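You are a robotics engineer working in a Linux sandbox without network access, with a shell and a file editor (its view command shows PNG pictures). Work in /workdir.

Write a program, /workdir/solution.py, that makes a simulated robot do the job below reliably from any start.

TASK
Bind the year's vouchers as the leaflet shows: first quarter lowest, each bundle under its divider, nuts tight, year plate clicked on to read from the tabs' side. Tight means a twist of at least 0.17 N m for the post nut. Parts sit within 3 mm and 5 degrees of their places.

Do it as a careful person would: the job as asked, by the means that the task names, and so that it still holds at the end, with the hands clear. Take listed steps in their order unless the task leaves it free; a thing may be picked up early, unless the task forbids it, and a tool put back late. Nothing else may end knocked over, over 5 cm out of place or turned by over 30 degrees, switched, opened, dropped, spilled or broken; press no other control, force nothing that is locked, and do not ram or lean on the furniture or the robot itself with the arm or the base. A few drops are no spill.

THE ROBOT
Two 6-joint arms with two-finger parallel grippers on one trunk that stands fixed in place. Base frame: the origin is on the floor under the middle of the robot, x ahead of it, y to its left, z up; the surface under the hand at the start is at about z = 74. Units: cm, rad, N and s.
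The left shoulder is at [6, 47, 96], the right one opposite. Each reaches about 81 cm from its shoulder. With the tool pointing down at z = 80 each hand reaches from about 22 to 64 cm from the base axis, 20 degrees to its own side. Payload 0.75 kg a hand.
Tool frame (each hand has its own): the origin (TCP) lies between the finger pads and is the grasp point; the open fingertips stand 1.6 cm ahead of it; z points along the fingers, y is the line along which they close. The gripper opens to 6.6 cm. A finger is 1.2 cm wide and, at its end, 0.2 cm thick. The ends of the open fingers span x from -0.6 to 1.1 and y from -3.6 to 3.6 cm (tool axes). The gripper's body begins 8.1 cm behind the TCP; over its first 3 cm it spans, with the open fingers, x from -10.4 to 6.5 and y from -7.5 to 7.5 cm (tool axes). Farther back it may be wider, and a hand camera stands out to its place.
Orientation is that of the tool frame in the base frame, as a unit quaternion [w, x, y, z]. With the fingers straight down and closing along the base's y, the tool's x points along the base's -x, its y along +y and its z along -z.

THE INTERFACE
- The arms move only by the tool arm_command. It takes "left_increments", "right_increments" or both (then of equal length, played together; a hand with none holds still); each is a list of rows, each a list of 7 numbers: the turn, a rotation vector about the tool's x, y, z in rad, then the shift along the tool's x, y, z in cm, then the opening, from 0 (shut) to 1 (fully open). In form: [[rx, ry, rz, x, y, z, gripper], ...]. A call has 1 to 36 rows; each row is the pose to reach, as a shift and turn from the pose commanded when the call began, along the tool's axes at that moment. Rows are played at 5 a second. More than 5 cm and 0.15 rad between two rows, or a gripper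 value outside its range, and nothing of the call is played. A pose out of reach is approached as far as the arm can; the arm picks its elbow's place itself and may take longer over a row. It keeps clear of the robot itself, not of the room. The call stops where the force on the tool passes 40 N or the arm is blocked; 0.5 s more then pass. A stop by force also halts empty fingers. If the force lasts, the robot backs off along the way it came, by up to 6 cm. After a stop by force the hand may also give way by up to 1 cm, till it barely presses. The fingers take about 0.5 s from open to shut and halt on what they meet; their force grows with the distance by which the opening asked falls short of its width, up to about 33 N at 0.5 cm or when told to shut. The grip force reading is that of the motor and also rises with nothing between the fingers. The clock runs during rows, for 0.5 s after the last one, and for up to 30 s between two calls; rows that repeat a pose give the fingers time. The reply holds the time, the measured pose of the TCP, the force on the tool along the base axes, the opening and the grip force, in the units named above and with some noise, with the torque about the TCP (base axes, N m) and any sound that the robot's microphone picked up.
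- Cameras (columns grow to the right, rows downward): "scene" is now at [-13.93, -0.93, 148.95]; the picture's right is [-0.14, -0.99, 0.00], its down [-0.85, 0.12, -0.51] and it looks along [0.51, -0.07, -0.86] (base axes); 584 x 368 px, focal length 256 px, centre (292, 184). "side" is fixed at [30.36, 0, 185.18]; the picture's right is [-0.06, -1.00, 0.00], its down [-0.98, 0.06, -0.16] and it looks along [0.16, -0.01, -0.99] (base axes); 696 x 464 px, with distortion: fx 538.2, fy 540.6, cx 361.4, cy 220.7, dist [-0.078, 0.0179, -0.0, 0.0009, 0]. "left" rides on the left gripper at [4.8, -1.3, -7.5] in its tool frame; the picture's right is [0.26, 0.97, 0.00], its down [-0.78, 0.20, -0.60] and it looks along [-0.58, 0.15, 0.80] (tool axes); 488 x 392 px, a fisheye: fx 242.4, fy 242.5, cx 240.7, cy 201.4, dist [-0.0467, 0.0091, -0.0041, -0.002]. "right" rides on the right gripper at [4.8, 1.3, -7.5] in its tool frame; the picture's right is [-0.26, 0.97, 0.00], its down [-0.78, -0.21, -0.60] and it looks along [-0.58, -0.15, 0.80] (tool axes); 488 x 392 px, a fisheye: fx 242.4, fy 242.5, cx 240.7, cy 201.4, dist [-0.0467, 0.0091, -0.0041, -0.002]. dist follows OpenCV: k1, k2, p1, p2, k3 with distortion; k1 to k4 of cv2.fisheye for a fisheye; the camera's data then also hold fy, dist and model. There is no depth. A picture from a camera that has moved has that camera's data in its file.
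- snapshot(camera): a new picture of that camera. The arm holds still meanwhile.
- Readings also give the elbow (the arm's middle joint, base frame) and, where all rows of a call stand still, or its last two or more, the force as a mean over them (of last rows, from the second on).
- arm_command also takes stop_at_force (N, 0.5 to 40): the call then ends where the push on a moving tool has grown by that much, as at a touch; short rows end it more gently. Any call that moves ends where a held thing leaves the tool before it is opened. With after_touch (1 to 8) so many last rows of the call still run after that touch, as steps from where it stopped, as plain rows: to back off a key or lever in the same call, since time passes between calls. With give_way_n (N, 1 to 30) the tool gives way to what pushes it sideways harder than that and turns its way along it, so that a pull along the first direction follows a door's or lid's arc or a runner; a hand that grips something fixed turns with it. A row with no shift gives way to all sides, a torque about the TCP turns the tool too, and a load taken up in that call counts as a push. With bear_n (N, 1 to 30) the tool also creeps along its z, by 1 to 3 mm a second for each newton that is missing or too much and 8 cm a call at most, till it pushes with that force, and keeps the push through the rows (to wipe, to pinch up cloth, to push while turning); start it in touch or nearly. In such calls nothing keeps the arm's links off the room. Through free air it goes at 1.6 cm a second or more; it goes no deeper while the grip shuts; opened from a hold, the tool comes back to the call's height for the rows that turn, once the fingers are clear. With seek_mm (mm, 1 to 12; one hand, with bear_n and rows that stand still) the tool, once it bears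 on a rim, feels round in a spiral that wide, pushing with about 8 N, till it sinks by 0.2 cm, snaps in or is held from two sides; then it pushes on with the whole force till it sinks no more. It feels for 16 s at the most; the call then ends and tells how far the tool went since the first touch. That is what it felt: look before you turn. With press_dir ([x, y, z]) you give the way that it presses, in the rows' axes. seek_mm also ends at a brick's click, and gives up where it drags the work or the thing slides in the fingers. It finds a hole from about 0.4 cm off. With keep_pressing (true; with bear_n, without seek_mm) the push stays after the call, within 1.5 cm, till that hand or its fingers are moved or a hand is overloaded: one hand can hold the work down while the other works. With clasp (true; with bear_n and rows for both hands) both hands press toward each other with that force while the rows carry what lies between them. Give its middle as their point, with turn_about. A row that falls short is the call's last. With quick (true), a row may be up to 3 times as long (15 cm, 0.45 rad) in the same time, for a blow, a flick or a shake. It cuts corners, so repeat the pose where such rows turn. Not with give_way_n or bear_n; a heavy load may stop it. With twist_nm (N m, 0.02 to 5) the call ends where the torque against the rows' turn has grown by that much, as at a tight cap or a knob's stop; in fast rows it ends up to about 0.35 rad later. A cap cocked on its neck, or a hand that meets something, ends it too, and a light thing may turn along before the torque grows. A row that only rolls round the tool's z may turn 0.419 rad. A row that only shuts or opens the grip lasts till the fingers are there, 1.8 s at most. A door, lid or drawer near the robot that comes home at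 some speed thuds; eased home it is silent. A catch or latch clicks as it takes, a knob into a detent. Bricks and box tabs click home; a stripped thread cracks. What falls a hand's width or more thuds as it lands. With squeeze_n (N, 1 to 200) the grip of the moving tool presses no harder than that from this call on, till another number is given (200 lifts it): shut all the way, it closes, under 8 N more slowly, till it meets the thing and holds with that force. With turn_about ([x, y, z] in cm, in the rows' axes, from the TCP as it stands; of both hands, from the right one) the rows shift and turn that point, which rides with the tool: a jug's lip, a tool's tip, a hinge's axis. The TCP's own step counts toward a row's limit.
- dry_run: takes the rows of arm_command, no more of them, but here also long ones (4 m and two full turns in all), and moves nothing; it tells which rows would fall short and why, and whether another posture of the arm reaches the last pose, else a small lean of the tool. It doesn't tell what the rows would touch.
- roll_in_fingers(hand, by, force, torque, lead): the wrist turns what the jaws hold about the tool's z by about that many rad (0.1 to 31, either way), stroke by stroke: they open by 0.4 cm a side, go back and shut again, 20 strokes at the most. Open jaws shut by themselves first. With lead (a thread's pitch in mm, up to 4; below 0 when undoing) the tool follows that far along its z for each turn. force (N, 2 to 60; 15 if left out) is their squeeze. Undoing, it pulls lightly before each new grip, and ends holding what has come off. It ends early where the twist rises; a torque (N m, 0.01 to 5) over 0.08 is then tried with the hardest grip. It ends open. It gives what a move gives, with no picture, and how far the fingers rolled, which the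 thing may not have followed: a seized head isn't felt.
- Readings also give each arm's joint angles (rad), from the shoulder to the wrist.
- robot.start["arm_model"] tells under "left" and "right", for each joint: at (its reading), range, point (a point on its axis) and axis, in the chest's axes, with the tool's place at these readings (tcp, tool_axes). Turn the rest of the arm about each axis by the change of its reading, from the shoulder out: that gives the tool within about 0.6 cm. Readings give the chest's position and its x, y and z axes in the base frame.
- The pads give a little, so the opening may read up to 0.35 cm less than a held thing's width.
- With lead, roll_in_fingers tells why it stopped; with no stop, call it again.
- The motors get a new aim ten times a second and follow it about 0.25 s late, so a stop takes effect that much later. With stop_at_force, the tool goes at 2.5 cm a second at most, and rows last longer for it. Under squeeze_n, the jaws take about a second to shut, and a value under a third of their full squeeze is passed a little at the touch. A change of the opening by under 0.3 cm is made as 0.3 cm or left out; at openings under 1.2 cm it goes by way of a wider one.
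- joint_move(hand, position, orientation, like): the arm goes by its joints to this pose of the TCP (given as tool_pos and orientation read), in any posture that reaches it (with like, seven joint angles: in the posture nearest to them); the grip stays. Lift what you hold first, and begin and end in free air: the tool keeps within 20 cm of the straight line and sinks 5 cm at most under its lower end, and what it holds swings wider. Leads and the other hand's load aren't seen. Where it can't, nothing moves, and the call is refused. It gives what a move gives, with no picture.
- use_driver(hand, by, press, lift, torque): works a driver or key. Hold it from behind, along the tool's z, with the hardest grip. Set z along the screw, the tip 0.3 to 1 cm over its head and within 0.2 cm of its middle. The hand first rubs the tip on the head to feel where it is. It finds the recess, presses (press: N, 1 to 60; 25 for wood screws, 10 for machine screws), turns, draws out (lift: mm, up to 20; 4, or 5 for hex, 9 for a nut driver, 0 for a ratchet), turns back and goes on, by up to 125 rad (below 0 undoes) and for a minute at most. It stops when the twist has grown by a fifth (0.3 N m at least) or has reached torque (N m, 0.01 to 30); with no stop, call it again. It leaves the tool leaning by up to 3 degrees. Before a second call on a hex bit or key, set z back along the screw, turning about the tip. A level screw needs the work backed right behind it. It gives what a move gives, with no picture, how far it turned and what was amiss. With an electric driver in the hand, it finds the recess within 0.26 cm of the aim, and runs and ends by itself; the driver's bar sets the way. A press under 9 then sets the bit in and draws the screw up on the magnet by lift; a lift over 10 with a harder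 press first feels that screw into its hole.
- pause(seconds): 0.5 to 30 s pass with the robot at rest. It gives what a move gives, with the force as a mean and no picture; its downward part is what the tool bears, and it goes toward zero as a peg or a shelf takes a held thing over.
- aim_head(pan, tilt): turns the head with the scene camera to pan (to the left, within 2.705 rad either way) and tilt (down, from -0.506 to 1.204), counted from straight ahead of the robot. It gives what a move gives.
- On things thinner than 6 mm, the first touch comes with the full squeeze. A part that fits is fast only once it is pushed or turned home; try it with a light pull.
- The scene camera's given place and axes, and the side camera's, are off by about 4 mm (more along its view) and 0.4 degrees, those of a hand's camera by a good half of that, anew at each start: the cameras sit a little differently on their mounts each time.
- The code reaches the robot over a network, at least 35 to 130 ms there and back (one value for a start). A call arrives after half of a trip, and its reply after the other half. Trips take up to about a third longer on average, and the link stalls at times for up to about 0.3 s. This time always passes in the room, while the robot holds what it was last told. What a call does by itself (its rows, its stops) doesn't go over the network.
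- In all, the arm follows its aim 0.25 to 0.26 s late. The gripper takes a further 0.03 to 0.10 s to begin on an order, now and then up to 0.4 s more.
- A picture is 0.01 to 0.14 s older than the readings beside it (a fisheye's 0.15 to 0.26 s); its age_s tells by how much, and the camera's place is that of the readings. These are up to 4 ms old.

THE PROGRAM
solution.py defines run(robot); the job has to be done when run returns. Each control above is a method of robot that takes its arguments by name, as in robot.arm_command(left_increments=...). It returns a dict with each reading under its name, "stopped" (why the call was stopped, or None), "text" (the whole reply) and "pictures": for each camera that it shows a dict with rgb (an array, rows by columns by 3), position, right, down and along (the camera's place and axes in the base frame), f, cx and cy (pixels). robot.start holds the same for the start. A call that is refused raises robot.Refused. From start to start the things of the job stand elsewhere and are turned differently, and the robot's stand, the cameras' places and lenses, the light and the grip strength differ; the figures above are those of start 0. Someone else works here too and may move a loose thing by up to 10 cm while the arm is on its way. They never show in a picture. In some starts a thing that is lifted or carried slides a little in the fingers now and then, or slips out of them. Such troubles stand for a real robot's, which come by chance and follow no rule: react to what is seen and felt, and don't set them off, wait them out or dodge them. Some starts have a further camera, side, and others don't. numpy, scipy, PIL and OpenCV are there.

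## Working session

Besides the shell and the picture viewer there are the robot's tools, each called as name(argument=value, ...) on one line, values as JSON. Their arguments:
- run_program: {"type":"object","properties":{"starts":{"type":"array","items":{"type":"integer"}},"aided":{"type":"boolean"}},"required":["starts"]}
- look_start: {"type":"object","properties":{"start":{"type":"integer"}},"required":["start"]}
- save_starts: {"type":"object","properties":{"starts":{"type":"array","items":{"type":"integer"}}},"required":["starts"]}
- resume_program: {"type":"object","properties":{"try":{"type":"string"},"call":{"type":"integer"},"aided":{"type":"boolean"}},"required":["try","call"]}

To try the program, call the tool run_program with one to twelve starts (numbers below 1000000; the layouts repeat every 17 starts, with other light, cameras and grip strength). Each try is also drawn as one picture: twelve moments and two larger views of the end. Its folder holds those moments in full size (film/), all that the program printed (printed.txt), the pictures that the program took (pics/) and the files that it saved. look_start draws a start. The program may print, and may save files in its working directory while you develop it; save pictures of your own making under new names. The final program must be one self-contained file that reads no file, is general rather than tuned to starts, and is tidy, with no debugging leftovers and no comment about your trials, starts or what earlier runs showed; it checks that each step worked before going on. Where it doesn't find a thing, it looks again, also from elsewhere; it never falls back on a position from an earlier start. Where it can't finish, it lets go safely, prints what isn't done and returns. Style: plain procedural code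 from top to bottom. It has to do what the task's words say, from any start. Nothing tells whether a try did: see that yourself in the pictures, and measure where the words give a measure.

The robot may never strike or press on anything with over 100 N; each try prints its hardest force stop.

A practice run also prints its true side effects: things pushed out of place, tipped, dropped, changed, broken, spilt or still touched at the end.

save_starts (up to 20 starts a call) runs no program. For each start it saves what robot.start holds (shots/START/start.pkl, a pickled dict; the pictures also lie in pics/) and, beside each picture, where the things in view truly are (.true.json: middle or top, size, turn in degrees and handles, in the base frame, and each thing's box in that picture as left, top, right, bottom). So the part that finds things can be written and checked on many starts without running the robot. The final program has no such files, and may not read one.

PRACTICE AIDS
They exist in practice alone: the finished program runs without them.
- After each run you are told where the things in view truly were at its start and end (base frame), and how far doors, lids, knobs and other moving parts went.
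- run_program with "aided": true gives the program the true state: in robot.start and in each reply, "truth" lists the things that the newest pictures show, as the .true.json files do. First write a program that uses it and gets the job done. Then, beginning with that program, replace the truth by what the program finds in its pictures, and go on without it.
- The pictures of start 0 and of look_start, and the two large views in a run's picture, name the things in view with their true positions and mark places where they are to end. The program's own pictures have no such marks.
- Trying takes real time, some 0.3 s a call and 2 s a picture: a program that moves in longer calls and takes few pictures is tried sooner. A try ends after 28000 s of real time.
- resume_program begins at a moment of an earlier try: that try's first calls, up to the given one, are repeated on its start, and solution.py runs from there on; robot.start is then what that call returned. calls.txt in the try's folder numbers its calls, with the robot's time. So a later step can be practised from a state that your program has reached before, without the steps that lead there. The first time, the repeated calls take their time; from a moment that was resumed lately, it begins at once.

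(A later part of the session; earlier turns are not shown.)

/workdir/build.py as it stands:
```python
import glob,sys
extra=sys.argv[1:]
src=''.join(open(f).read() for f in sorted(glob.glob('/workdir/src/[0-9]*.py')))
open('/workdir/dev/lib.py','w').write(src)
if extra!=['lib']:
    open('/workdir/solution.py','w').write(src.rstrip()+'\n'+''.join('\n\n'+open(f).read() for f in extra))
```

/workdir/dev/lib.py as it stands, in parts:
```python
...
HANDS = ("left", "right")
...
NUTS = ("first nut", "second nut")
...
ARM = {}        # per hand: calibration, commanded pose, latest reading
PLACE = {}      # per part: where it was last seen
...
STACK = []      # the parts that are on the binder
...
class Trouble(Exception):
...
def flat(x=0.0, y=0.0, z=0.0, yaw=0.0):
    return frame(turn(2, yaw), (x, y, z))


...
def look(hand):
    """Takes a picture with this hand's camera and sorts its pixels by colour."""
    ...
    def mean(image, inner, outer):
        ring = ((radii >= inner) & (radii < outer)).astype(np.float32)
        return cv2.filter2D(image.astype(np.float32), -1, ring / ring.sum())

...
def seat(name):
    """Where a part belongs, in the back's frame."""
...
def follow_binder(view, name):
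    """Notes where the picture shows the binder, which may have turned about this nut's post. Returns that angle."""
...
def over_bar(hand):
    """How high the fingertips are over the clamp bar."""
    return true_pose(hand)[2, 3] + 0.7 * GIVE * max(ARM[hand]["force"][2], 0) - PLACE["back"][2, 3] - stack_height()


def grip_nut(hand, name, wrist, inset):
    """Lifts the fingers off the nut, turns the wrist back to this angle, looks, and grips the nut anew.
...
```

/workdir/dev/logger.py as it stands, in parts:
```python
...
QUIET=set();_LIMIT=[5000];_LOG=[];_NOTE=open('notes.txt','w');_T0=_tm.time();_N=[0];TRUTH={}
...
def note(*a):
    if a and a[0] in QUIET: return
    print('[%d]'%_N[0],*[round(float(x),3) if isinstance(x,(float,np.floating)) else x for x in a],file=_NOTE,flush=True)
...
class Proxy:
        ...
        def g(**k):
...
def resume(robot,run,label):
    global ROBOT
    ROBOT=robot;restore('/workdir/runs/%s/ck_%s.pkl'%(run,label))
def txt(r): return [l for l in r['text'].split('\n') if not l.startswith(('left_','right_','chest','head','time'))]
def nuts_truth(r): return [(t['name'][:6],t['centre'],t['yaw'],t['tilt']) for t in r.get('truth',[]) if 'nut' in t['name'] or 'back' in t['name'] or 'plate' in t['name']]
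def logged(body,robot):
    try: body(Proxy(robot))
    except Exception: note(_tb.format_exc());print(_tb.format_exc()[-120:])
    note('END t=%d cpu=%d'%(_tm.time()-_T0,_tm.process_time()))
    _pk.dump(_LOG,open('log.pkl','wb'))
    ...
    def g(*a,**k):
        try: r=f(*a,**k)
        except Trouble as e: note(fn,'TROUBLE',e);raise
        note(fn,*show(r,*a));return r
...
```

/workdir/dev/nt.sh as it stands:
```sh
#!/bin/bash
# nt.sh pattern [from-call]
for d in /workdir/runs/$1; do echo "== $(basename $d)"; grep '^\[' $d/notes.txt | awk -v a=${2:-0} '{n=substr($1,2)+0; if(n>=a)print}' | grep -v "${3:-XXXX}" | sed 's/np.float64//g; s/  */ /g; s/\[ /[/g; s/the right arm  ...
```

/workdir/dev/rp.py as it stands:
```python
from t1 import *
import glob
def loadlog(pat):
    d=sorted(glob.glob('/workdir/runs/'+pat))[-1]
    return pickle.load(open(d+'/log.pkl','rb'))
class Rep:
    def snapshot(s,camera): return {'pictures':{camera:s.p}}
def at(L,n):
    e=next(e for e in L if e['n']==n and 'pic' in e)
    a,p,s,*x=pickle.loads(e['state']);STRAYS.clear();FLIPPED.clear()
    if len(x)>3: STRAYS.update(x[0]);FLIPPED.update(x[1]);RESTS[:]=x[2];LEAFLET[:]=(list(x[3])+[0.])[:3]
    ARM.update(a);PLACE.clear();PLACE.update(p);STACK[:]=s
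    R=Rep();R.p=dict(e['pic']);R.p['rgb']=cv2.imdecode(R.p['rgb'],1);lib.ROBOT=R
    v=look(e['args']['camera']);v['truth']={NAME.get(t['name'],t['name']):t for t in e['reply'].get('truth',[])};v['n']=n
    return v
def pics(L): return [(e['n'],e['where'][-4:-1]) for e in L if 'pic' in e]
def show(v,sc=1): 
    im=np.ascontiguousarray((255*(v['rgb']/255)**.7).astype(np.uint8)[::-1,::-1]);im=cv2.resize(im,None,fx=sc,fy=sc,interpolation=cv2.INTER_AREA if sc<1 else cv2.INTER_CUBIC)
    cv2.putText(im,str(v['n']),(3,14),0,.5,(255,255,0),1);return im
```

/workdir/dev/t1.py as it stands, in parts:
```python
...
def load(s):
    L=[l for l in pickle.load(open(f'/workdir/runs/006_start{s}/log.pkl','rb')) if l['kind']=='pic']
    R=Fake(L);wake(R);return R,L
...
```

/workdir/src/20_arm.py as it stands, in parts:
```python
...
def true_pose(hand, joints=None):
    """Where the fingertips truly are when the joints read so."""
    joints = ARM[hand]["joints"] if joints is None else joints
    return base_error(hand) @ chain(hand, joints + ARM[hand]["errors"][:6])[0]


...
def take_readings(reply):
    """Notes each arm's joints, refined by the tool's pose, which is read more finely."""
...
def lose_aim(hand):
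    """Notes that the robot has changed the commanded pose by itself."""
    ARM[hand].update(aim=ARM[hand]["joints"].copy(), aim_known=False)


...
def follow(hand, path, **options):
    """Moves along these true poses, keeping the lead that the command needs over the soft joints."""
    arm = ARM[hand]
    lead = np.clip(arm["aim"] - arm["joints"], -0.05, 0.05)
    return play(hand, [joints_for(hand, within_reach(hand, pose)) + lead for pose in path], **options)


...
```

```bash
cd /workdir/dev && for s in 20 23; do ./nt.sh "034_start$s" | grep "slow\|twist\|grip \|fast" | awk '/fast/{l=$0;next} /grip/{g++; next} {if(l!="")print l; l=""; if(g)printf "  -- regrip\n"; g=0; print}' | sed 's/\[0.[0-9 .]*\] None/ /; s/\[1\. [0-9 .]*\] None/ /' | cut -c1-110; done
```

```text
[591] fast -0.1 True [0.1 -0.9 -2.2] 0.603
  -- regrip
[603] slow 5 0.125 [-1.8 -4.3 7.1] 0.422 2.34 -0.007   91.0 [84.0]
[605] slow 5 0.125 [-2.9 -6.2 7.6] 0.414 2.34 0.0   91.0 [62.0]
[607] slow 5 0.135 [-2.8 -6.5 7. ] 0.382 2.34 -0.003   91.0 [40.0]
[609] slow 5 0.175 [-2.9 -6.8 7.9] 0.39 2.36 -0.002   91.0 [18.0]
[611] slow 5 0.175 [-3.2 -6.7 6.5] 0.341 2.36 -0.001   91.0 [-3.0]
[613] slow 5 0.185 [-2.9 -3.3 8.1] 0.364 2.36 0.0   91.0 [-24.0]
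[615] slow 5 0.085 [-0.3 -2.9 8.9] 0.362 2.36 0.0   91.0 [-25.0]
[617] slow 5 0.155 [1.3 -0.2 8.1] 0.256 2.4 0.001   91.0 [-29.0]
[619] slow 5 0.095 [0.6 -1.5 4.9] 0.08 2.32 -0.0   91.0 [-40.0]
  -- regrip
[630] slow 5 0.035 [-2. -4.1 7.3] 0.559 2.36 -0.002   91.0 [-41.0]
[632] slow 5 0.045 [-1.7 -5. 4.9] 0.489 2.36 -0.002   91.0 [-44.0]
[634] slow 5 0.055 [-2.5 -7.3 6.2] 0.485 2.12 0.001   90.0 [-45.0]
  -- regrip
[645] slow 5 0.115 [-0.8 -0.2 7.2] 0.405 2.4 0.002   91.0 [-49.0]
[647] slow 5 0.165 [-0.9 -2.9 9.2] 0.418 2.36 -0.002   91.0 [-51.0]
[649] slow 5 0.155 [-2.3 -8.4 8.2] 0.366 2.3 0.002   91.0 [-54.0]
[651] slow 5 0.205 [-1.2 -3.3 9.8] 0.349 2.02 -0.031   89.0 [-57.0]
  -- regrip
[663] slow 5 0.195 [-1.9 -2.4 5.6] 0.531 2.36 0.003   89.0 [-59.0]
[665] slow 5 0.145 [-1. -8.2 6.9] 0.54 2.32 0.0   89.0 [-60.0]
[667] slow 5 0.145 [-0.1 -4. 4.4] 0.347 2.0 -0.0   89.0 [-61.0]
[667] twist 0.19
[850] fast -0.03 True [-2.1 -4.4 -2.4] 0.314
  -- regrip
[860] slow 5 0.03 [-2.4 -6.9 7. ] 0.593 2.38 -0.004   88.0 [-74.0]
[862] slow 5 0.08 [-4.3 -8.2 7.4] 0.511 2.36 -0.0   88.0 [-87.0]
[864] slow 5 0.12 [-2.6 -8.3 6.1] 0.473 2.34 -0.004   88.0 [-108.0]
[866] slow 5 0.09 [-2.9 -7. 6.5] 0.471 2.34 -0.002   88.0 [-129.0]
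[868] slow 5 0.16 [-3.3 -8.8 6.3] 0.418 2.36 0.0   88.0 [-150.0]
[870] slow 5 0.2 [-1.4 -3.8 7.1] 0.435 2.36 -0.002   88.0 [-171.0]
[872] slow 5 0.11 [0.4 -1.2 8.6] 0.437 2.38 0.003   88.0 [-179.0]
[874] slow 5 0.11 [3.1 3.7 4.4] 0.19 2.36 -0.001   88.0 [172.0]
[876] slow 5 0.06 [5.3 8.4 5.7] 0.048 2.38 -0.0   88.0 [161.0]
  -- regrip
[888] slow 5 0.12 [-3.1 -5.9 6.7] 0.438 2.36 -0.003   88.0 [159.0]
[890] slow 5 0.03 [-2.3 -8.5 6.7] 0.369 2.18 -0.004   88.0 [158.0]
  -- regrip
[902] slow 5 0.14 [-3.2 -7.7 5.7] 0.534 2.38 -0.003   88.0 [156.0]
[904] slow 5 0.07 [-3.1 -8.5 7.6] 0.415 2.36 0.0   88.0 [155.0]
[906] slow 5 0.07 [-2.2 -4.3 9.5] 0.365 2.4 -0.006   87.0 [149.0]
[908] slow 5 0.13 [-2.5 -6.9 7.6] 0.255 2.38 0.0   87.0 [147.0]
[910] slow 5 0.11 [-4.1 -8.4 7.6] 0.115 2.36 0.001   87.0 [146.0]
[912] slow 5 0.11 [-3. -7. 6.9] 0.051 2.38 -0.0   87.0 [133.0]
  -- regrip
[923] slow 5 0.05 [-2.1 -5.8 7.8] 0.6 2.4 -0.002   87.0 [132.0]
[925] slow 5 0.18 [-1.8 -7.5 6. ] 0.503 2.36 0.0   87.0 [130.0]
[927] slow 5 0.13 [-2.6 -7.7 8.6] 0.547 2.32 -0.015   87.0 [128.0]
[929] slow 5 0.01 [-3. -11.1 5.3] 0.467 2.04 -0.034   85.0 [126.0]
[929] twist 0.19
[645] fast -0.09 True [-1.5 -2.6 -1.5] 0.311
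  -- regrip
[655] slow 5 0.145 [-1.1 -3.3 9.3] 0.727 2.33 0.005   90.0 [26.0]
[657] slow 5 0.115 [-1.5 -4.1 7.6] 0.682 2.33 0.0   90.0 [4.0]
[659] slow 5 0.155 [-0.9 -2.6 7.2] 0.663 2.33 -0.004   90.0 [-19.0]
[661] slow 5 0.145 [-2.1 -7.4 6.9] 0.648 2.33 -0.008   90.0 [-42.0]
[663] slow 5 0.245 [-2.3 -6.1 5.9] 0.618 2.33 0.012   90.0 [-64.0]
[665] slow 5 0.205 [-0.1 0.1 7.7] 0.646 2.33 -0.0   90.0 [-86.0]
[667] slow 5 0.225 [0.4 -1. 8.5] 0.644 2.34 -0.0   90.0 [-107.0]
[669] slow 5 0.155 [-1.5 -3. 6.3] 0.608 2.38 -0.006   90.0 [-120.0]
[671] slow 5 -0.085 [-4.3 -2.8 8.3] 0.633 2.16 -0.0   90.0 [-121.0]
  -- regrip
[682] slow 5 0.215 [-1.9 -4.9 5.7] 0.433 2.33 0.006   90.0 [-122.0]
[684] slow 5 0.235 [-0.1 -5.6 4.7] 0.387 2.29 -0.0   90.0 [-124.0]
[686] slow 5 0.145 [0.8 -5.4 5.3] 0.339 2.0 -0.005   90.0 [-124.0]
[686] twist 0.24
[833] fast -0.12 True [0.9 6.6 3.3] 0.492
  -- regrip
[844] slow 5 0.07 [-1.5 -2.8 8.1] 0.835 2.36 -0.0   87.0 [96.0]
[846] slow 5 0.12 [-3.2 -9.1 5.9] 0.769 2.36 -0.001   87.0 [74.0]
[848] slow 5 0.14 [-2.3 -7. 5.9] 0.759 2.36 0.0   87.0 [51.0]
[850] slow 5 0.08 [0.2 -0.3 9. ] 0.774 2.38 -0.004   87.0 [40.0]
[852] slow 5 0.14 [1.3 4.3 8.1] 0.637 2.35 -0.002   87.0 [31.0]
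[854] slow 5 0.2 [-0.8 -3.9 3.9] 0.507 2.35 0.002   87.0 [9.0]
[856] slow 5 0.09 [-0.2 0.7 7.5] 0.491 2.38 0.002   87.0 [2.0]
[858] slow 5 0.16 [-0.3 -3.8 2. ] 0.192 2.38 -0.001   87.0 [-1.0]
[860] slow 5 0.03 [2.6 6.1 8.5] 0.188 2.34 -0.002   87.0 [-4.0]
[862] slow 5 0.04 [0.3 -2.6 1.5] 0.021 2.34 -0.006   87.0 [-27.0]
  -- regrip
[874] slow 5 0.12 [-1. -4.2 8.1] 0.539 2.33 0.002   86.0 [-29.0]
[876] slow 5 0.16 [2.3 3. 5.9] 0.37 2.28 0.0   85.0 [-31.0]
[878] slow 5 0.14 [2.7 1.9 6.5] 0.385 1.98 -0.045   83.0 [-33.0]
  -- regrip
[890] slow 5 0.13 [-3.1 -10.5 6.3] 0.631 2.33 -0.002   83.0 [-33.0]
[892] slow 5 0.13 [-1. -4.6 4.3] 0.467 2.28 0.0   83.0 [-35.0]
[894] slow 5 0.04 [-0.7 -5.2 5. ] 0.451 2.04 -0.057   80.0 [-37.0]
  -- regrip
[905] slow 5 -0.03 [1.4 2.2 10.8] 0.55 2.36 -0.006   80.0 [-39.0]
[907] slow 5 0.15 [-2.6 -7.9 6.6] 0.438 2.36 0.0   80.0 [-41.0]
[909] slow 5 0.08 [-1.6 -7.9 7.5] 0.277 2.18 -0.023   79.0 [-43.0]
[909] twist 0.18
```

```bash
cd /workdir/dev && cat > tq.py <<'E'
import re,glob,sys,numpy as np
rows={}
for d in sorted(sum((glob.glob('/workdir/runs/'+p) for p in sys.argv[1:]),[])):
    k=0;g=0
    for l in open(d+'/notes.txt'):
        if re.match(r'\[\d+\] grip ',l): g+=1
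        m=re.match(r'\[(\d+)\] slow (\S+) (\S+) \[([^]]*)\] (\S+) (\S+) (\S+) \[[^]]*\] (.*) (\S+) \[([^]]*)\]',l)
        if m and m[10] and m[9]!='None':
            f=[float(x) for x in m[4].split()]
            rows.setdefault((d[-11:],k),[]).append((float(m[2]),float(m[3]),f[2],float(m[5]),float(m[6]),float(m[10].split(',')[0])-float(m[9]),g,np.hypot(f[0],f[1])))
        if re.match(r'\[\d+\] (twist|DONE \w+ nut)',l): k+=1
X=[];S=[];out=[]
for key,r in rows.items():
    r=np.array(r);a=-np.degrees(np.unwrap(np.radians(r[:,5])));a-=a[0];adv=np.r_[22,np.diff(a)]
    free=(adv>=17)&(r[:,3]>.12);free[0]=len(adv)>1 and adv[1]>=17
    if free.sum()>=2: X.append((np.radians(a[free]),r[free,1]))
    out.append((key,r,a,adv,free))
num=sum(((x-x.mean())*(y-y.mean())).sum() for x,y in X);den=sum(((x-x.mean())**2).sum() for x,y in X);k=num/den
print('slope',k,'resid',np.sqrt(np.mean(np.concatenate([(y-y.mean()-k*(x-x.mean()))**2 for x,y in X]))))
for key,r,a,adv,free in out:
    if free.sum()<1: print(key,'none free',r[:,1].round(2));continue
    b=(r[free,1]-k*np.radians(a[free])).mean();last=a[free].max()
    print(key[0],key[1],'n',free.sum(),'first %.2f atslip %.2f final %.2f  creep %3d steps %2d grips %d top2 %.2f'%(b,b+k*np.radians(last),b+k*np.radians(a[-1]),a[-1]-last,len(a),len(set(r[:,6])),np.sort(r[:,1])[-2:].mean()))
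    for i in range(len(a)):
        if a[i]>last or not free[i] and i>0: S.append((adv[i],r[i,3],r[i,2],r[i,4],r[i,1],r[i,7]))
S=np.array(S)
for lo,hi in ((-1,.1),(.1,.25),(.25,.4),(.4,.55),(.55,2)):
    s=S[(S[:,1]>lo)&(S[:,1]<=hi)];print('over',lo,hi,len(s),'adv %.1f read %.2f Fz %.1f side %.1f'%(s[:,0].mean(),s[:,4].mean(),s[:,2].mean(),s[:,5].mean()))
E
python3 tq.py '031*' '032*' '034*'
```

```text
slope 0.046443940558079766 resid 0.03208954039272975
031_start21 0 n 6 first 0.09 atslip 0.20 final 0.21  creep  14 steps 10 grips 1 top2 0.32
031_start24 0 n 5 first 0.09 atslip 0.18 final 0.22  creep  48 steps 55 grips 15 top2 0.26
031_start24 1 n 6 first 0.02 atslip 0.15 final 0.15  creep   2 steps 21 grips 4 top2 0.27
031_start32 0 n 5 first 0.09 atslip 0.16 final 0.23  creep  80 steps 36 grips 8 top2 0.30
031_start32 1 n 4 first 0.08 atslip 0.14 final 0.20  creep  79 steps 18 grips 3 top2 0.23
031_start35 0 n 8 first 0.08 atslip 0.21 final 0.21  creep   0 steps  8 grips 1 top2 0.24
031_start35 1 n 7 first 0.10 atslip 0.19 final 0.23  creep  39 steps 10 grips 1 top2 0.22
031_start39 0 n 6 first 0.17 atslip 0.25 final 0.25  creep   0 steps  6 grips 1 top2 0.26
031_start39 1 n 6 first 0.15 atslip 0.24 final 0.24  creep   0 steps  6 grips 1 top2 0.24
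031_start51 0 n 6 first 0.11 atslip 0.20 final 0.22  creep  19 steps 13 grips 2 top2 0.23
031_start51 1 n 4 first 0.11 atslip 0.19 final 0.21  creep  26 steps 15 grips 3 top2 0.35
032_start19 0 n 6 first 0.09 atslip 0.18 final 0.21  creep  44 steps 17 grips 3 top2 0.22
032_start19 2 n 6 first 0.11 atslip 0.20 final 0.21  creep   9 steps 13 grips 2 top2 0.23
032_start25 0 n 7 first 0.10 atslip 0.21 final 0.23  creep  25 steps 13 grips 2 top2 0.21
032_start25 2 n 5 first 0.09 atslip 0.17 final 0.21  creep  40 steps 14 grips 2 top2 0.21
032_start27 0 n 8 first 0.11 atslip 0.23 final 0.24  creep  16 steps 14 grips 2 top2 0.22
032_start27 2 n 4 first 0.08 atslip 0.15 final 0.18  creep  37 steps 16 grips 3 top2 0.20
032_start28 0 n 7 first 0.10 atslip 0.21 final 0.23  creep  24 steps 19 grips 3 top2 0.21
032_start28 2 n 7 first 0.05 atslip 0.18 final 0.16  creep -15 steps 20 grips 2 top2 0.21
032_start29 0 n 6 first 0.12 atslip 0.20 final 0.23  creep  28 steps 14 grips 2 top2 0.23
032_start33 0 n 6 first 0.08 atslip 0.17 final 0.19  creep  13 steps 12 grips 2 top2 0.28
032_start33 2 n 5 first 0.08 atslip 0.17 final 0.18  creep  13 steps 13 grips 2 top2 0.24
034_start20 0 n 6 first 0.11 atslip 0.20 final 0.23  creep  35 steps 19 grips 4 top2 0.20
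034_start20 2 n 4 first 0.09 atslip 0.17 final 0.22  creep  60 steps 21 grips 4 top2 0.19
034_start23 0 n 7 first 0.12 atslip 0.23 final 0.24  creep  17 steps 12 grips 2 top2 0.24
034_start23 2 n 4 first 0.10 atslip 0.17 final 0.21  creep  44 steps 19 grips 4 top2 0.18
034_start26 0 n 7 first 0.11 atslip 0.21 final 0.23  creep  14 steps 11 grips 2 top2 0.28
034_start26 2 n 3 first 0.09 atslip 0.15 final 0.17  creep  21 steps 12 grips 2 top2 0.22
034_start30 0 n 5 first 0.10 atslip 0.17 final 0.21  creep  49 steps 16 grips 3 top2 0.23
034_start30 2 n 5 first 0.09 atslip 0.17 final 0.20  creep  37 steps 18 grips 3 top2 0.27
034_start31 0 n 6 first 0.08 atslip 0.18 final 0.19  creep  11 steps 14 grips 2 top2 0.22
034_start31 2 n 6 first 0.11 atslip 0.21 final 0.23  creep  14 steps 14 grips 2 top2 0.27
034_start46 0 n 6 first 0.08 atslip 0.17 final 0.20  creep  40 steps 22 grips 4 top2 0.22
034_start46 2 n 4 first 0.15 atslip 0.22 final 0.27  creep  63 steps 16 grips 2 top2 0.29
over -1 0.1 34 adv 4.1 read 0.10 Fz 5.3 side 4.5
over 0.1 0.25 78 adv 3.5 read 0.12 Fz 7.1 side 4.6
over 0.25 0.4 103 adv 3.3 read 0.12 Fz 7.2 side 5.2
over 0.4 0.55 101 adv 3.4 read 0.12 Fz 7.5 side 5.2
over 0.55 2 44 adv 4.9 read 0.11 Fz 7.7 side 5.6
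```

```bash
cd /workdir; grep -l roll_in_fingers dev/*.py runs/*/calls.txt 2>/dev/null; grep -h "torque grew\|twist.*grew" runs/034_start2*/notes.txt | cut -c1-260 | head -5; ls -d runs/01[2-9]* runs/02[0-2]*; for f in $(grep -l roll_in_fingers runs/*/calls.txt); do d=$(dirname $f); echo == $d; grep -i "roll" $d/notes.txt | cut -c1-420 | head -8; done
```

```text
dev/exp7.py
runs/017_start9/calls.txt
[591] STOPPED arm_command stopped in row 15 (right hand): the torque grew by the amount asked; the commanded pose is now the measured one
[850] STOPPED arm_command stopped in row 3 (right hand): the torque grew by the amount asked; the commanded pose is now the measured one
[645] STOPPED arm_command stopped in row 14 (right hand): the torque grew by the amount asked; the commanded pose is now the measured one
[833] STOPPED arm_command stopped in row 3 (right hand): the torque grew by the amount asked; the commanded pose is now the measured one
[541] STOPPED arm_command stopped in row 15 (right hand): the torque grew by the amount asked; the commanded pose is now the measured one
runs/012_start2
runs/013_start16
runs/013_start2
runs/013_start9
runs/014_start16
runs/014_start2
runs/014_start9
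runs/015_start9
runs/016_start9
runs/017_start9
runs/018_start9
runs/019_start9
runs/020_start9
runs/021_start9
runs/022_start9
== runs/017_start9
[571] ['fingers rolled: 3.142', 'strokes: 3'] [-0.06, 0.04, 0.01] [0.6 0.7 1. ] 6.6 [ 26.43  -4.64  82.19 -54.85 179.37] -0.138
[573] ['fingers rolled: 3.142', 'strokes: 3'] [0.0, -0.02, -0.01] [-0.4  0.7  0.9] 3.76 [ 26.25  -5.11  81.84 -46.91 179.32] -0.147
[575] ['fingers rolled: 3.142', 'strokes: 3'] [0.08, -0.05, -0.04] [-1.4 -1.9 -0.8] 3.76 [ 26.17  -5.2   81.73 -26.55 179.27] -0.154
[577] ['fingers rolled: 3.142', 'strokes: 3'] [0.02, -0.02, 0.02] [-0.7  0.1  0.1] 3.78 [ 26.17  -5.05  81.7  -51.94 179.57] -0.167
[579] ['fingers rolled: 3.142', 'strokes: 3'] [0.09, 0.01, 0.01] [-0.4 -2.6  0.1] 3.78 [ 26.17  -5.04  81.65 -50.9  179.73] -0.169
[581] ['fingers rolled: 3.142', 'strokes: 3'] [0.12, -0.02, 0.01] [-0.4 -1.2 -0.3] 3.76 [ 26.09  -5.12  81.52 -58.5  179.51] -0.181
[583] ['fingers rolled: 3.142', 'strokes: 3'] [-0.14, 0.01, 0.0] [0.9 1.4 0.1] 3.76 [ 26.08  -5.17  81.32 -57.24 179.95] -0.186
[585] ['fingers rolled: 3.142', 'strokes: 3'] [0.09, -0.08, 0.01] [-0.5 -2.1 -1. ] 3.76 [ 25.95  -5.29  81.11 148.13 179.93] -0.195
```

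```bash
cd /workdir && cat dev/exp7.py | cut -c1-220; grep '^\[' runs/017_start9/notes.txt | tail -22 | cut -c1-230; echo; cat dev/exp9.py | cut -c1-220;  grep '^\[' runs/019_start9/notes.txt | tail -32 | cut -c1-170
```

```text
def body(robot):
    resume(robot,'016_start9','nutdown');hand='right'
    follow(hand,line(true_pose(hand),raised(true_pose(hand),0.1),0.2))
    note(ARM[hand]['force'],ARM[hand]['joints'])
    for i in range(8):
        r=take_readings(robot.roll_in_fingers(hand=hand,by=3.14,force=12,lead=1.5,torque=0.2));lose_aim(hand)
        note(txt(r),r['right_torque'],ARM[hand]['force'],ARM[hand]['gap'],short(true_pose(hand)),ARM[hand]['joints'][5])
        note([t[1:] for t in nuts_truth(robot.snapshot(camera=hand)) if t[1][0]<35])
def run(robot): logged(body,robot)
[570] [-1.3 -1.3  8.8] [ 1.12  0.54  1.57  0.    1.04 -0.13]
[571] ['fingers rolled: 3.142', 'strokes: 3'] [-0.06, 0.04, 0.01] [0.6 0.7 1. ] 6.6 [ 26.43  -4.64  82.19 -54.85 179.37] -0.138
[572] [([27.7, -1.6, 78.1], 91.0, 0), ([26.0, -5.1, 82.1], 59.0, 0)]
[573] ['fingers rolled: 3.142', 'strokes: 3'] [0.0, -0.02, -0.01] [-0.4  0.7  0.9] 3.76 [ 26.25  -5.11  81.84 -46.91 179.32] -0.147
[574] [([27.7, -1.6, 78.1], 91.0, 0), ([26.0, -5.1, 82.1], -126.0, 0)]
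[575] ['fingers rolled: 3.142', 'strokes: 3'] [0.08, -0.05, -0.04] [-1.4 -1.9 -0.8] 3.76 [ 26.17  -5.2   81.73 -26.55 179.27] -0.154
[576] [([27.7, -1.6, 78.1], 91.0, 0), ([26.0, -5.1, 82.0], 55.0, 0)]
[577] ['fingers rolled: 3.142', 'strokes: 3'] [0.02, -0.02, 0.02] [-0.7  0.1  0.1] 3.78 [ 26.17  -5.05  81.7  -51.94 179.57] -0.167
[578] [([27.6, -1.6, 78.1], 91.0, 0), ([25.9, -5.1, 82.0], -123.0, 0)]
[579] ['fingers rolled: 3.142', 'strokes: 3'] [0.09, 0.01, 0.01] [-0.4 -2.6  0.1] 3.78 [ 26.17  -5.04  81.65 -50.9  179.73] -0.169
[580] [([27.6, -1.6, 78.1], 91.0, 0), ([25.9, -5.1, 81.9], 58.0, 0)]
[581] ['fingers rolled: 3.142', 'strokes: 3'] [0.12, -0.02, 0.01] [-0.4 -1.2 -0.3] 3.76 [ 26.09  -5.12  81.52 -58.5  179.51] -0.181
[582] [([27.6, -1.6, 78.1], 91.0, 0), ([25.9, -5.1, 81.9], -122.0, 0)]
[583] ['fingers rolled: 3.142', 'strokes: 3'] [-0.14, 0.01, 0.0] [0.9 1.4 0.1] 3.76 [ 26.08  -5.17  81.32 -57.24 179.95] -0.186
[584] [([27.6, -1.6, 78.1], 91.0, 0), ([25.9, -5.1, 81.8], 58.0, 0)]
[585] ['fingers rolled: 3.142', 'strokes: 3'] [0.09, -0.08, 0.01] [-0.5 -2.1 -1. ] 3.76 [ 25.95  -5.29  81.11 148.13 179.93] -0.195
[586] [([27.5, -1.8, 78.1], 90.0, 0), ([25.7, -5.3, 81.8], -121.0, 0)]
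[586] END t=995 cpu=0

def roll(hand,angle,step,**o):
    arm=ARM[hand];n=int(abs(angle)/step)+1;q0=arm['joints'][5]
    r=play(hand,[arm['aim']+np.eye(6)[5]*angle*(i+1)/n for i in range(n)],**o)
    if 'bear_n' in o: lose_aim(hand)
    return r,arm['joints'][5]-q0
def body(robot):
    resume(robot,'016_start9','nutdown');hand='right';arm=ARM[hand]
    nut=levelled(true_pose(hand)@arm['held']);floor=PLACE['back'][2,3]+stack_height();total=0
    def regrip(q):
        nonlocal nut
        set_grip(hand,4.6)
        p=true_pose(hand);follow(hand,line(p,at_height(p,floor+2.7),1.0))
        roll(hand,q-arm['joints'][5],0.4)
        r=robot.snapshot(camera=hand);v=look(hand)
        f=fit_nut(v,inv(camera_pose(v))@nut,(0.002,0.002,0.001,1,1,0.15))
        if f is None: note('no nut');raise Trouble('no nut')
        new=levelled(camera_pose(v)@f);note('nut',(new-nut)[:3,3]*10,new[:3,3],[t[1:] for t in nuts_truth(r) if t[1][0]<35]);nut=new
        goal=flat(*nut[:2,3],max(floor+0.5,nut[2,3]-0.95),yaw_of(true_pose(hand)@pointing_down()))@pointing_down()@flat(x=-0.08)
        glide(hand,raised(goal,0.9));lower(hand,goal)
        e=to_vector(inv(goal)@true_pose(hand))[3:];note('at',e*10)
        if abs(e[0])>0.2: follow(hand,line(true_pose(hand),goal,0.3));note('at',to_vector(inv(goal)@true_pose(hand))[3:]*10)
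        g=set_grip(hand,0,200)
        if g<2: raise Trouble('miss')
    def show(tag,r,d):
        note(tag,d,total/6.283,(r['stopped'] or '')[:60],[l for l in txt(r) if 'allow' not in l and 'stopped' not in l],'T',r['right_torque'],'F',arm['force'],'gap',arm['gap'],true_pose(hand)[:3,3])
    for i in range(10):
        regrip(-2.7)
        r,d=roll(hand,5.4,0.4,bear_n=4,twist_nm=0.15);total+=d;show('fast',r,d);nut=raised(nut,-0.1*d/6.283)
        if r['stopped']: break
    checkpoint('snug')
    regrip(-1.0)
    checkpoint('regrip')
    for j in range(8):
        r,d=roll(hand,0.2,0.07,rest=3,bear_n=14,twist_nm=1.0);total+=d;show('slow',r,d)
        note([t[1:] for t in nuts_truth(robot.snapshot(camera=hand)) if t[1][0]<35])
        if 'crack' in r['text']: return
def run(robot): logged(body,robot)
[626] fast 5.389 4.289  [] T [0.03, -0.06, 0.04] F [-1.6 -6.   6.7] gap 2.38 [26.1  -5.09 81.48]
[631] nut [ 0.1  -0.61 -0.25] [26.19 -4.93 82.48] [([27.6, -1.5, 78.1], 91.0, 0), ([25.9, -5.0, 81.8], 142.0, 0)]
[636] at [-0.76  1.07  0.37]
[638] fast 5.401 5.149  [] T [0.18, 0.09, 0.07] F [-3.1 -5.2  4.6] gap 2.33 [26.16 -5.11 81.35]
[643] nut [ 0.53 -0.6   0.08] [26.24 -4.99 82.41] [([27.6, -1.5, 78.1], 91.0, 0), ([25.9, -5.1, 81.7], -168.0, 0)]
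[648] at [ 0.09 -0.46  0.69]
[650] fast 5.379 6.005  [] T [-0.14, -0.07, 0.14] F [-1.6 -3.5  8. ] gap 2.31 [26.17 -4.86 81.27]
[655] nut [-0.04  1.05 -0.01] [26.23 -4.89 82.32] [([27.6, -1.4, 78.1], 91.0, 0), ([25.9, -5.0, 81.6], -108.0, 0)]
[660] at [ 0.21  1.55 -0.05]
[662] STOPPED arm_command stopped in row 3 (right hand): the torque grew by the amount asked; the commanded pose is now the measured one
[662] fast 0.743 6.123 stopped in row 3 (right hand): the torque grew by the amount [] T [0.02, -0.03, -0.16] F [-0.9 -0.6 -0.6] gap 2.31 [26.45 -5.08 81.37]
[662] CHECKPOINT snug t=412
[667] nut [ 0.24 -2.31 -0.19] [26.26 -5.12 82.29] [([27.7, -1.5, 78.1], 91.0, 0), ([26.0, -5.0, 81.6], -141.0, 0)]
[670] at [-0.17  1.6  -0.86]
[671] CHECKPOINT regrip t=433
[672] slow 0.169 6.15  [] T [-0.07, 0.03, 0.15] F [-4.1 -9.3 13.6] gap 2.31 [26.16 -5.03 81.26]
[673] [([27.6, -1.5, 78.1], 91.0, 0), ([25.9, -5.1, 81.6], -144.0, 0)]
[674] slow 0.201 6.182  [] T [-0.06, -0.03, 0.19] F [-1.9 -6.  13.1] gap 2.31 [26.17 -5.02 81.24]
[675] [([27.6, -1.5, 78.1], 91.0, 0), ([25.9, -5.0, 81.6], -156.0, 0)]
[676] slow 0.2 6.214  [] T [-0.09, -0.01, 0.16] F [-2.8 -6.9 15.1] gap 2.31 [26.18 -5.01 81.24]
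[677] [([27.6, -1.5, 78.1], 91.0, 0), ([25.9, -5.0, 81.6], -167.0, 0)]
[678] slow 0.199 6.245  [] T [-0.08, -0.01, 0.19] F [-2.6 -7.3 14.6] gap 2.31 [26.18 -4.99 81.23]
[679] [([27.6, -1.5, 78.1], 91.0, 0), ([25.9, -5.0, 81.6], -178.0, 0)]
[680] slow 0.197 6.277  [] T [-0.16, 0.01, 0.23] F [-2.6 -7.7 15.5] gap 2.31 [26.19 -4.98 81.23]
[681] [([27.6, -1.5, 78.1], 91.0, 0), ([25.9, -5.0, 81.6], 170.0, 0)]
[682] slow 0.203 6.309  [] T [-0.15, 0.03, 0.2] F [-2.2 -7.2 14.7] gap 2.31 [26.18 -4.97 81.21]
[683] [([27.6, -1.5, 78.1], 91.0, 0), ([25.9, -5.0, 81.6], 159.0, 0)]
[684] slow 0.197 6.34  [] T [-0.17, 0.04, 0.24] F [-2.8 -7.2 15.6] gap 2.31 [26.19 -4.96 81.2 ]
[685] [([27.6, -1.4, 78.1], 91.0, 0), ([25.9, -5.0, 81.6], 148.0, 0)]
[686] slow 0.199 6.372  [] T [-0.23, 0.01, 0.25] F [-1.9 -6.4 17.1] gap 2.31 [26.19 -4.96 81.19]
[687] [([27.7, -1.4, 78.1], 91.0, 0), ([25.9, -5.0, 81.6], 136.0, 0)]
[687] END t=534 cpu=1
```

```bash
cd /workdir && sed -n '590,604p' runs/034_start20/calls.txt | cut -c1-100; cd dev; python3 - <<'E'
from rp import *
L=loadlog('034_start20')
for e in L:
    if 588<=e['n']<=622: r=e['reply'];print(e['n'],e['call'][:5],e['where'][-3:],r.get('right_joint angles',[0])[-1],r.get('right_torque'),r.get('right_grasp_force'),r.get('right_finger_gap'),r.get('time'))
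print(L[602]['reply']['text'])
E
```

```text
590 1189.5 s arm_command
591 1195.3 s arm_command
592 1196.7 s arm_command
593 1198.2 s arm_command
594 1199.6 s arm_command
595 1202.9 s arm_command
596 1203.0 s snapshot
597 1205.1 s arm_command
598 1207.7 s arm_command
599 1210.2 s arm_command
600 1212.8 s arm_command
601 1214.7 s arm_command
602 1216.7 s arm_command
603 1216.7 s snapshot
604 1218.8 s arm_command
588 arm_c ['grip_nut', 'settle', 'play'] -2.679 [-0.08, 0.06, -0.04] 0.0 4.58 1185.0
589 arm_c ['grip_nut', 'settle', 'play'] -2.688 [-0.11, 0.05, 0.01] 0.1 4.58 1187.6
590 arm_c ['grip_nut', 'set_grip', 'play'] -2.691 [0.03, -0.15, -0.01] 24.1 2.38 1189.5
591 arm_c ['run_down', 'spin', 'play'] 2.505 [0.1, -0.19, -0.1] 23.7 2.38 1195.3
592 arm_c ['grip_nut', 'set_grip', 'play'] 2.489 [0.09, -0.05, -0.02] 0.1 4.58 1196.7
593 arm_c ['grip_nut', 'follow', 'play'] 2.487 [0.1, -0.05, -0.02] 0.0 4.58 1198.2
594 arm_c ['grip_nut', 'follow', 'play'] 2.487 [0.1, -0.06, 0.01] 0.0 4.58 1199.6
595 arm_c ['grip_nut', 'spin', 'play'] -2.0 [0.07, -0.07, -0.03] 0.0 4.58 1202.9
596 snaps ['tighten', 'grip_nut', 'look'] 0 None None None None
597 arm_c ['settle', 'follow', 'play'] -1.995 [-0.1, 0.05, -0.03] 0.0 4.58 1205.1
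598 arm_c ['grip_nut', 'settle', 'play'] -1.993 [-0.1, 0.02, 0.01] 0.2 4.58 1207.7
599 arm_c ['grip_nut', 'settle', 'play'] -2.0 [-0.07, 0.05, 0.0] 0.1 4.58 1210.2
600 arm_c ['grip_nut', 'settle', 'play'] -2.005 [-0.09, 0.06, -0.04] 0.0 4.58 1212.8
601 arm_c ['grip_nut', 'set_grip', 'play'] -2.004 [0.07, 0.15, -0.07] 24.5 2.36 1214.7
602 arm_c ['tighten', 'follow', 'play'] -1.621 [-0.07, -0.03, 0.15] 23.8 2.34 1216.7
603 snaps ['add_nut', 'tighten', 'look'] 0 None None None None
604 arm_c ['tighten', 'follow', 'play'] -1.225 [0.07, -0.04, 0.15] 23.6 2.34 1218.8
605 snaps ['add_nut', 'tighten', 'look'] 0 None None None None
606 arm_c ['tighten', 'follow', 'play'] -0.831 [0.02, -0.03, 0.16] 23.5 2.34 1220.9
607 snaps ['add_nut', 'tighten', 'look'] 0 None None None None
608 arm_c ['tighten', 'follow', 'play'] -0.421 [0.08, 0.15, 0.2] 23.9 2.36 1223.0
609 snaps ['add_nut', 'tighten', 'look'] 0 None None None None
610 arm_c ['tighten', 'follow', 'play'] -0.026 [0.15, 0.06, 0.2] 23.7 2.36 1225.1
611 snaps ['add_nut', 'tighten', 'look'] 0 None None None None
612 arm_c ['tighten', 'follow', 'play'] 0.361 [-0.25, 0.0, 0.21] 24.2 2.36 1227.2
613 snaps ['add_nut', 'tighten', 'look'] 0 None None None None
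614 arm_c ['tighten', 'follow', 'play'] 0.768 [-0.13, 0.06, 0.11] 23.6 2.36 1229.3
615 snaps ['add_nut', 'tighten', 'look'] 0 None None None None
616 arm_c ['tighten', 'follow', 'play'] 1.161 [-0.12, 0.1, 0.18] 24.2 2.4 1231.4
617 snaps ['add_nut', 'tighten', 'look'] 0 None None None None
618 arm_c ['tighten', 'follow', 'play'] 1.564 [0.23, -0.13, 0.12] 23.7 2.32 1233.5
619 snaps ['add_nut', 'tighten', 'look'] 0 None None None None
620 arm_c ['grip_nut', 'set_grip', 'play'] 1.578 [0.04, 0.04, 0.04] 0.1 4.56 1235.0
621 arm_c ['grip_nut', 'follow', 'play'] 1.583 [0.12, -0.04, -0.04] 0.5 4.66 1236.6
622 arm_c ['grip_nut', 'follow', 'play'] 1.583 [0.13, -0.05, -0.01] 0.1 4.62 1237.9
taken
```

```bash
cd /workdir/dev && python3 tq.py '031*' '032*' '034*' > /tmp/tq.txt; python3 - <<'E'
from rp import *
import re,os
T={}
for l in open('/tmp/tq.txt'):
    m=re.match(r'(\S+) \d n \d+ first (\S+) atslip (\S+) final (\S+) .* top2 (\S+)',l)
    if m: T.setdefault(m[1],[]).append([float(x) for x in m.groups()[1:]])
for k,v in T.items():
    L=loadlog(k);g={}
    for e in L:
        if 'tighten' in e['where'] and e['call']=='arm_command' and e['where'][-2]=='follow' and e['where'][-3]=='tighten':
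            h='left' if 'left_increments' in e['args'] else 'right';g.setdefault(h,[]).append(e['reply'][h+'_grasp_force'])
    print(k,{h:round(float(np.median(x)),1) for h,x in g.items()},[x[1:] for x in v])
E
```

```text
031_start21 {'left': 33.0} [[0.2, 0.21, 0.32]]
031_start24 {'right': 29.0} [[0.18, 0.22, 0.26], [0.15, 0.15, 0.27]]
031_start32 {'right': 29.8, 'left': 30.0} [[0.16, 0.23, 0.3], [0.14, 0.2, 0.23]]
031_start35 {'right': 32.7} [[0.21, 0.21, 0.24], [0.19, 0.23, 0.22]]
031_start39 {'right': 33.1} [[0.25, 0.25, 0.26], [0.24, 0.24, 0.24]]
031_start51 {'right': 33.1} [[0.2, 0.22, 0.23], [0.19, 0.21, 0.35]]
032_start19 {'right': 33.0} [[0.18, 0.21, 0.22], [0.2, 0.21, 0.23]]
032_start25 {'right': 32.9} [[0.21, 0.23, 0.21], [0.17, 0.21, 0.21]]
032_start27 {'right': 30.9} [[0.23, 0.24, 0.22], [0.15, 0.18, 0.2]]
032_start28 {'right': 32.8} [[0.21, 0.23, 0.21], [0.18, 0.16, 0.21]]
032_start29 {'right': 33.0} [[0.2, 0.23, 0.23]]
032_start33 {'right': 28.8} [[0.17, 0.19, 0.28], [0.17, 0.18, 0.24]]
034_start20 {'right': 23.8} [[0.2, 0.23, 0.2], [0.17, 0.22, 0.19]]
034_start23 {'right': 27.0} [[0.23, 0.24, 0.24], [0.17, 0.21, 0.18]]
034_start26 {'right': 26.1} [[0.21, 0.23, 0.28], [0.15, 0.17, 0.22]]
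034_start30 {'right': 32.9} [[0.17, 0.21, 0.23], [0.17, 0.2, 0.27]]
034_start31 {'right': 29.0} [[0.18, 0.19, 0.22], [0.21, 0.23, 0.27]]
034_start46 {'right': 27.0, 'left': 26.9} [[0.17, 0.2, 0.22], [0.22, 0.27, 0.29]]
```

```bash
cd /workdir && cat > dev/res.py <<'E'
def resume_at(robot,run,n,ck):
    resume(robot,run,ck)
    e=next(e for e in _pk.load(open('/workdir/runs/%s/log.pkl'%run,'rb')) if e['n']==n)
    a,p,s,*x=_pk.loads(e['state'])
    for h in HANDS: ARM[h].update(a[h])
    PLACE.update(p);STACK[:]=s;_N[0]=n
def yaws(name):
    t=nuts_truth(_LOG[-1]['reply']);p=(PLACE['back']@seat(name))[:3,3]
    return [x[2] for x in t if x[0]=='post n' and norm(np.array(x[1])-p)<3],[x[2] for x in t if x[0]=='binder']
def stroke(hand,name,angle,step,tag,rest=3,**o):
    nut,start,q=PLACE['back']@seat(name),true_pose(hand),ARM[hand]['joints'][5];n=max(int(round(angle/step)),1)
    r=follow(hand,[nut@flat(yaw=-angle*(i+1)/n)@inv(nut)@start for i in range(n)],rest=rest,**o);lose_aim(hand)
    follow_binder(look(hand),name)
    note(tag,o,'dq %.2f'%(ARM[hand]['joints'][5]-q),'T',r[hand+'_torque'][2],'F',ARM[hand]['force'],'ob',over_bar(hand),'gap',ARM[hand]['gap'],'STOP' if r['stopped'] else '',*yaws(name),r.get('heard') or '')
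    return r
E
cat > dev/x41.py <<'E'
def body(robot):
    resume_at(robot,'034_start20',596,'bar');hand,name='right',NUTS[0];QUIET.add('STOPPED')
    grip_nut(hand,name,-2.0,0.27)
    for tw in (.08,.1,.12,.14,.16,.18):
        stroke(hand,name,.4,.1,'A',bear_n=5,twist_nm=tw)
    grip_nut(hand,name,-2.0,0.27)
    for i in range(14):
        stroke(hand,name,.1,.1,'B',rest=0,bear_n=5,twist_nm=1)
        if over_bar(hand)<.1 or ARM[hand]['gap']<2.2: break
    for tw in (.15,.2,.25,.3,.35):
        grip_nut(hand,name,-2.0,0.27)
        stroke(hand,name,.7,.05,'C',bear_n=5,twist_nm=tw)
    for tq in (.2,.3):
        grip_nut(hand,name,-1.0,0.27)
        r=take_readings(robot.roll_in_fingers(hand=hand,by=1.0,force=30,lead=1,torque=tq));lose_aim(hand)
        follow_binder(look(hand),name);note('R',tq,txt(r),r[hand+'_torque'],*yaws(name))
def run(robot): logged(body,robot)
E
python3 build.py dev/logger.py dev/res.py dev/x41.py
```

```text
(no output)
```

resume_program(try="034_start20", call=596, aided=true)

```text
start 20: the program ran to its end; ended at 1412 s after 136 calls; force stops 0; side effects: none; picture: runs/035_start20/film.png
truly, at the start (base frame, cm): binder back middle [42.2, -11.9, 78.1], turned -94.0 degrees; red voucher bundle middle [36.2, -27.4, 74.5], turned 6.0 degrees; first quarter divider middle [45.7, 14.6, 75.3], turned 179.0 degrees; yellow voucher bundle middle [61.0, -31.3, 74.7], turned 177.0 degrees; second quarter divider middle [66.6, 11.1, 75.3], turned -170.0 degrees; green voucher bundle middle [54.7, -65.8, 74.5], turned -115.0 degrees; third quarter divider middle [45.5, 4.4, 75.3], turned 179.0 degrees; blue voucher bundle middle [42.6, -48.0, 74.6], turned 147.0 degrees; fourth quarter divider middle [46.0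, 24.8, 75.3], turned 179.0 degrees; binder cover middle [64.9, 20.4, 75.6], turned -170.0 degrees; clamp bar middle [63.7, 27.5, 75.4], turned -170.0 degrees; post nut middle [59.4, -15.7, 74.6], turned 36.0 degrees; post nut middle [66.9, -14.1, 74.6], turned -14.0 degrees; year plate middle [66.0, -21.9, 74.4], turned -179.0 degrees; long card rest middle [45.7, 14.0, 74.6], turned -91.0 degrees; short card rest middle [65.4, 17.4, 74.6], turned -80.0 degrees
truly, at the end (base frame, cm): binder back middle [29.6, -2.1, 78.1], turned 91.0 degrees; red voucher bundle middle [29.6, -2.2, 75.0], turned 91.0 degrees; first quarter divider middle [30.1, -2.0, 75.7], turned 91.0 degrees; yellow voucher bundle middle [29.6, -2.2, 76.5], turned 91.0 degrees; second quarter divider middle [30.1, -2.0, 77.3], turned 91.0 degrees; green voucher bundle middle [29.7, -2.1, 77.9], turned 91.0 degrees; third quarter divider middle [30.2, -2.2, 78.5], turned 91.0 degrees; blue voucher bundle middle [29.6, -2.2, 79.2], turned 91.0 degrees; fourth quarter divider middle [30.2, -2.1, 80.0], turned 91.0 degrees; binder cover middle [29.7, -2.0, 80.5], turned 91.0 degrees; clamp bar middle [27.9, -2.2, 80.7], turned 92.0 degrees; post nut middle [27.9, -5.6, 81.6], turned -58.0 degrees; post nut middle [66.9, -14.1, 74.6], turned -14.0 degrees; year plate middle [66.0, -21.9, 74.4], turned -179.0 degrees; long card rest middle [45.7, 14.0, 74.6], turned -91.0 degrees; short card rest middle [65.5, 17.4, 74.6], turned -80.0 degrees
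```

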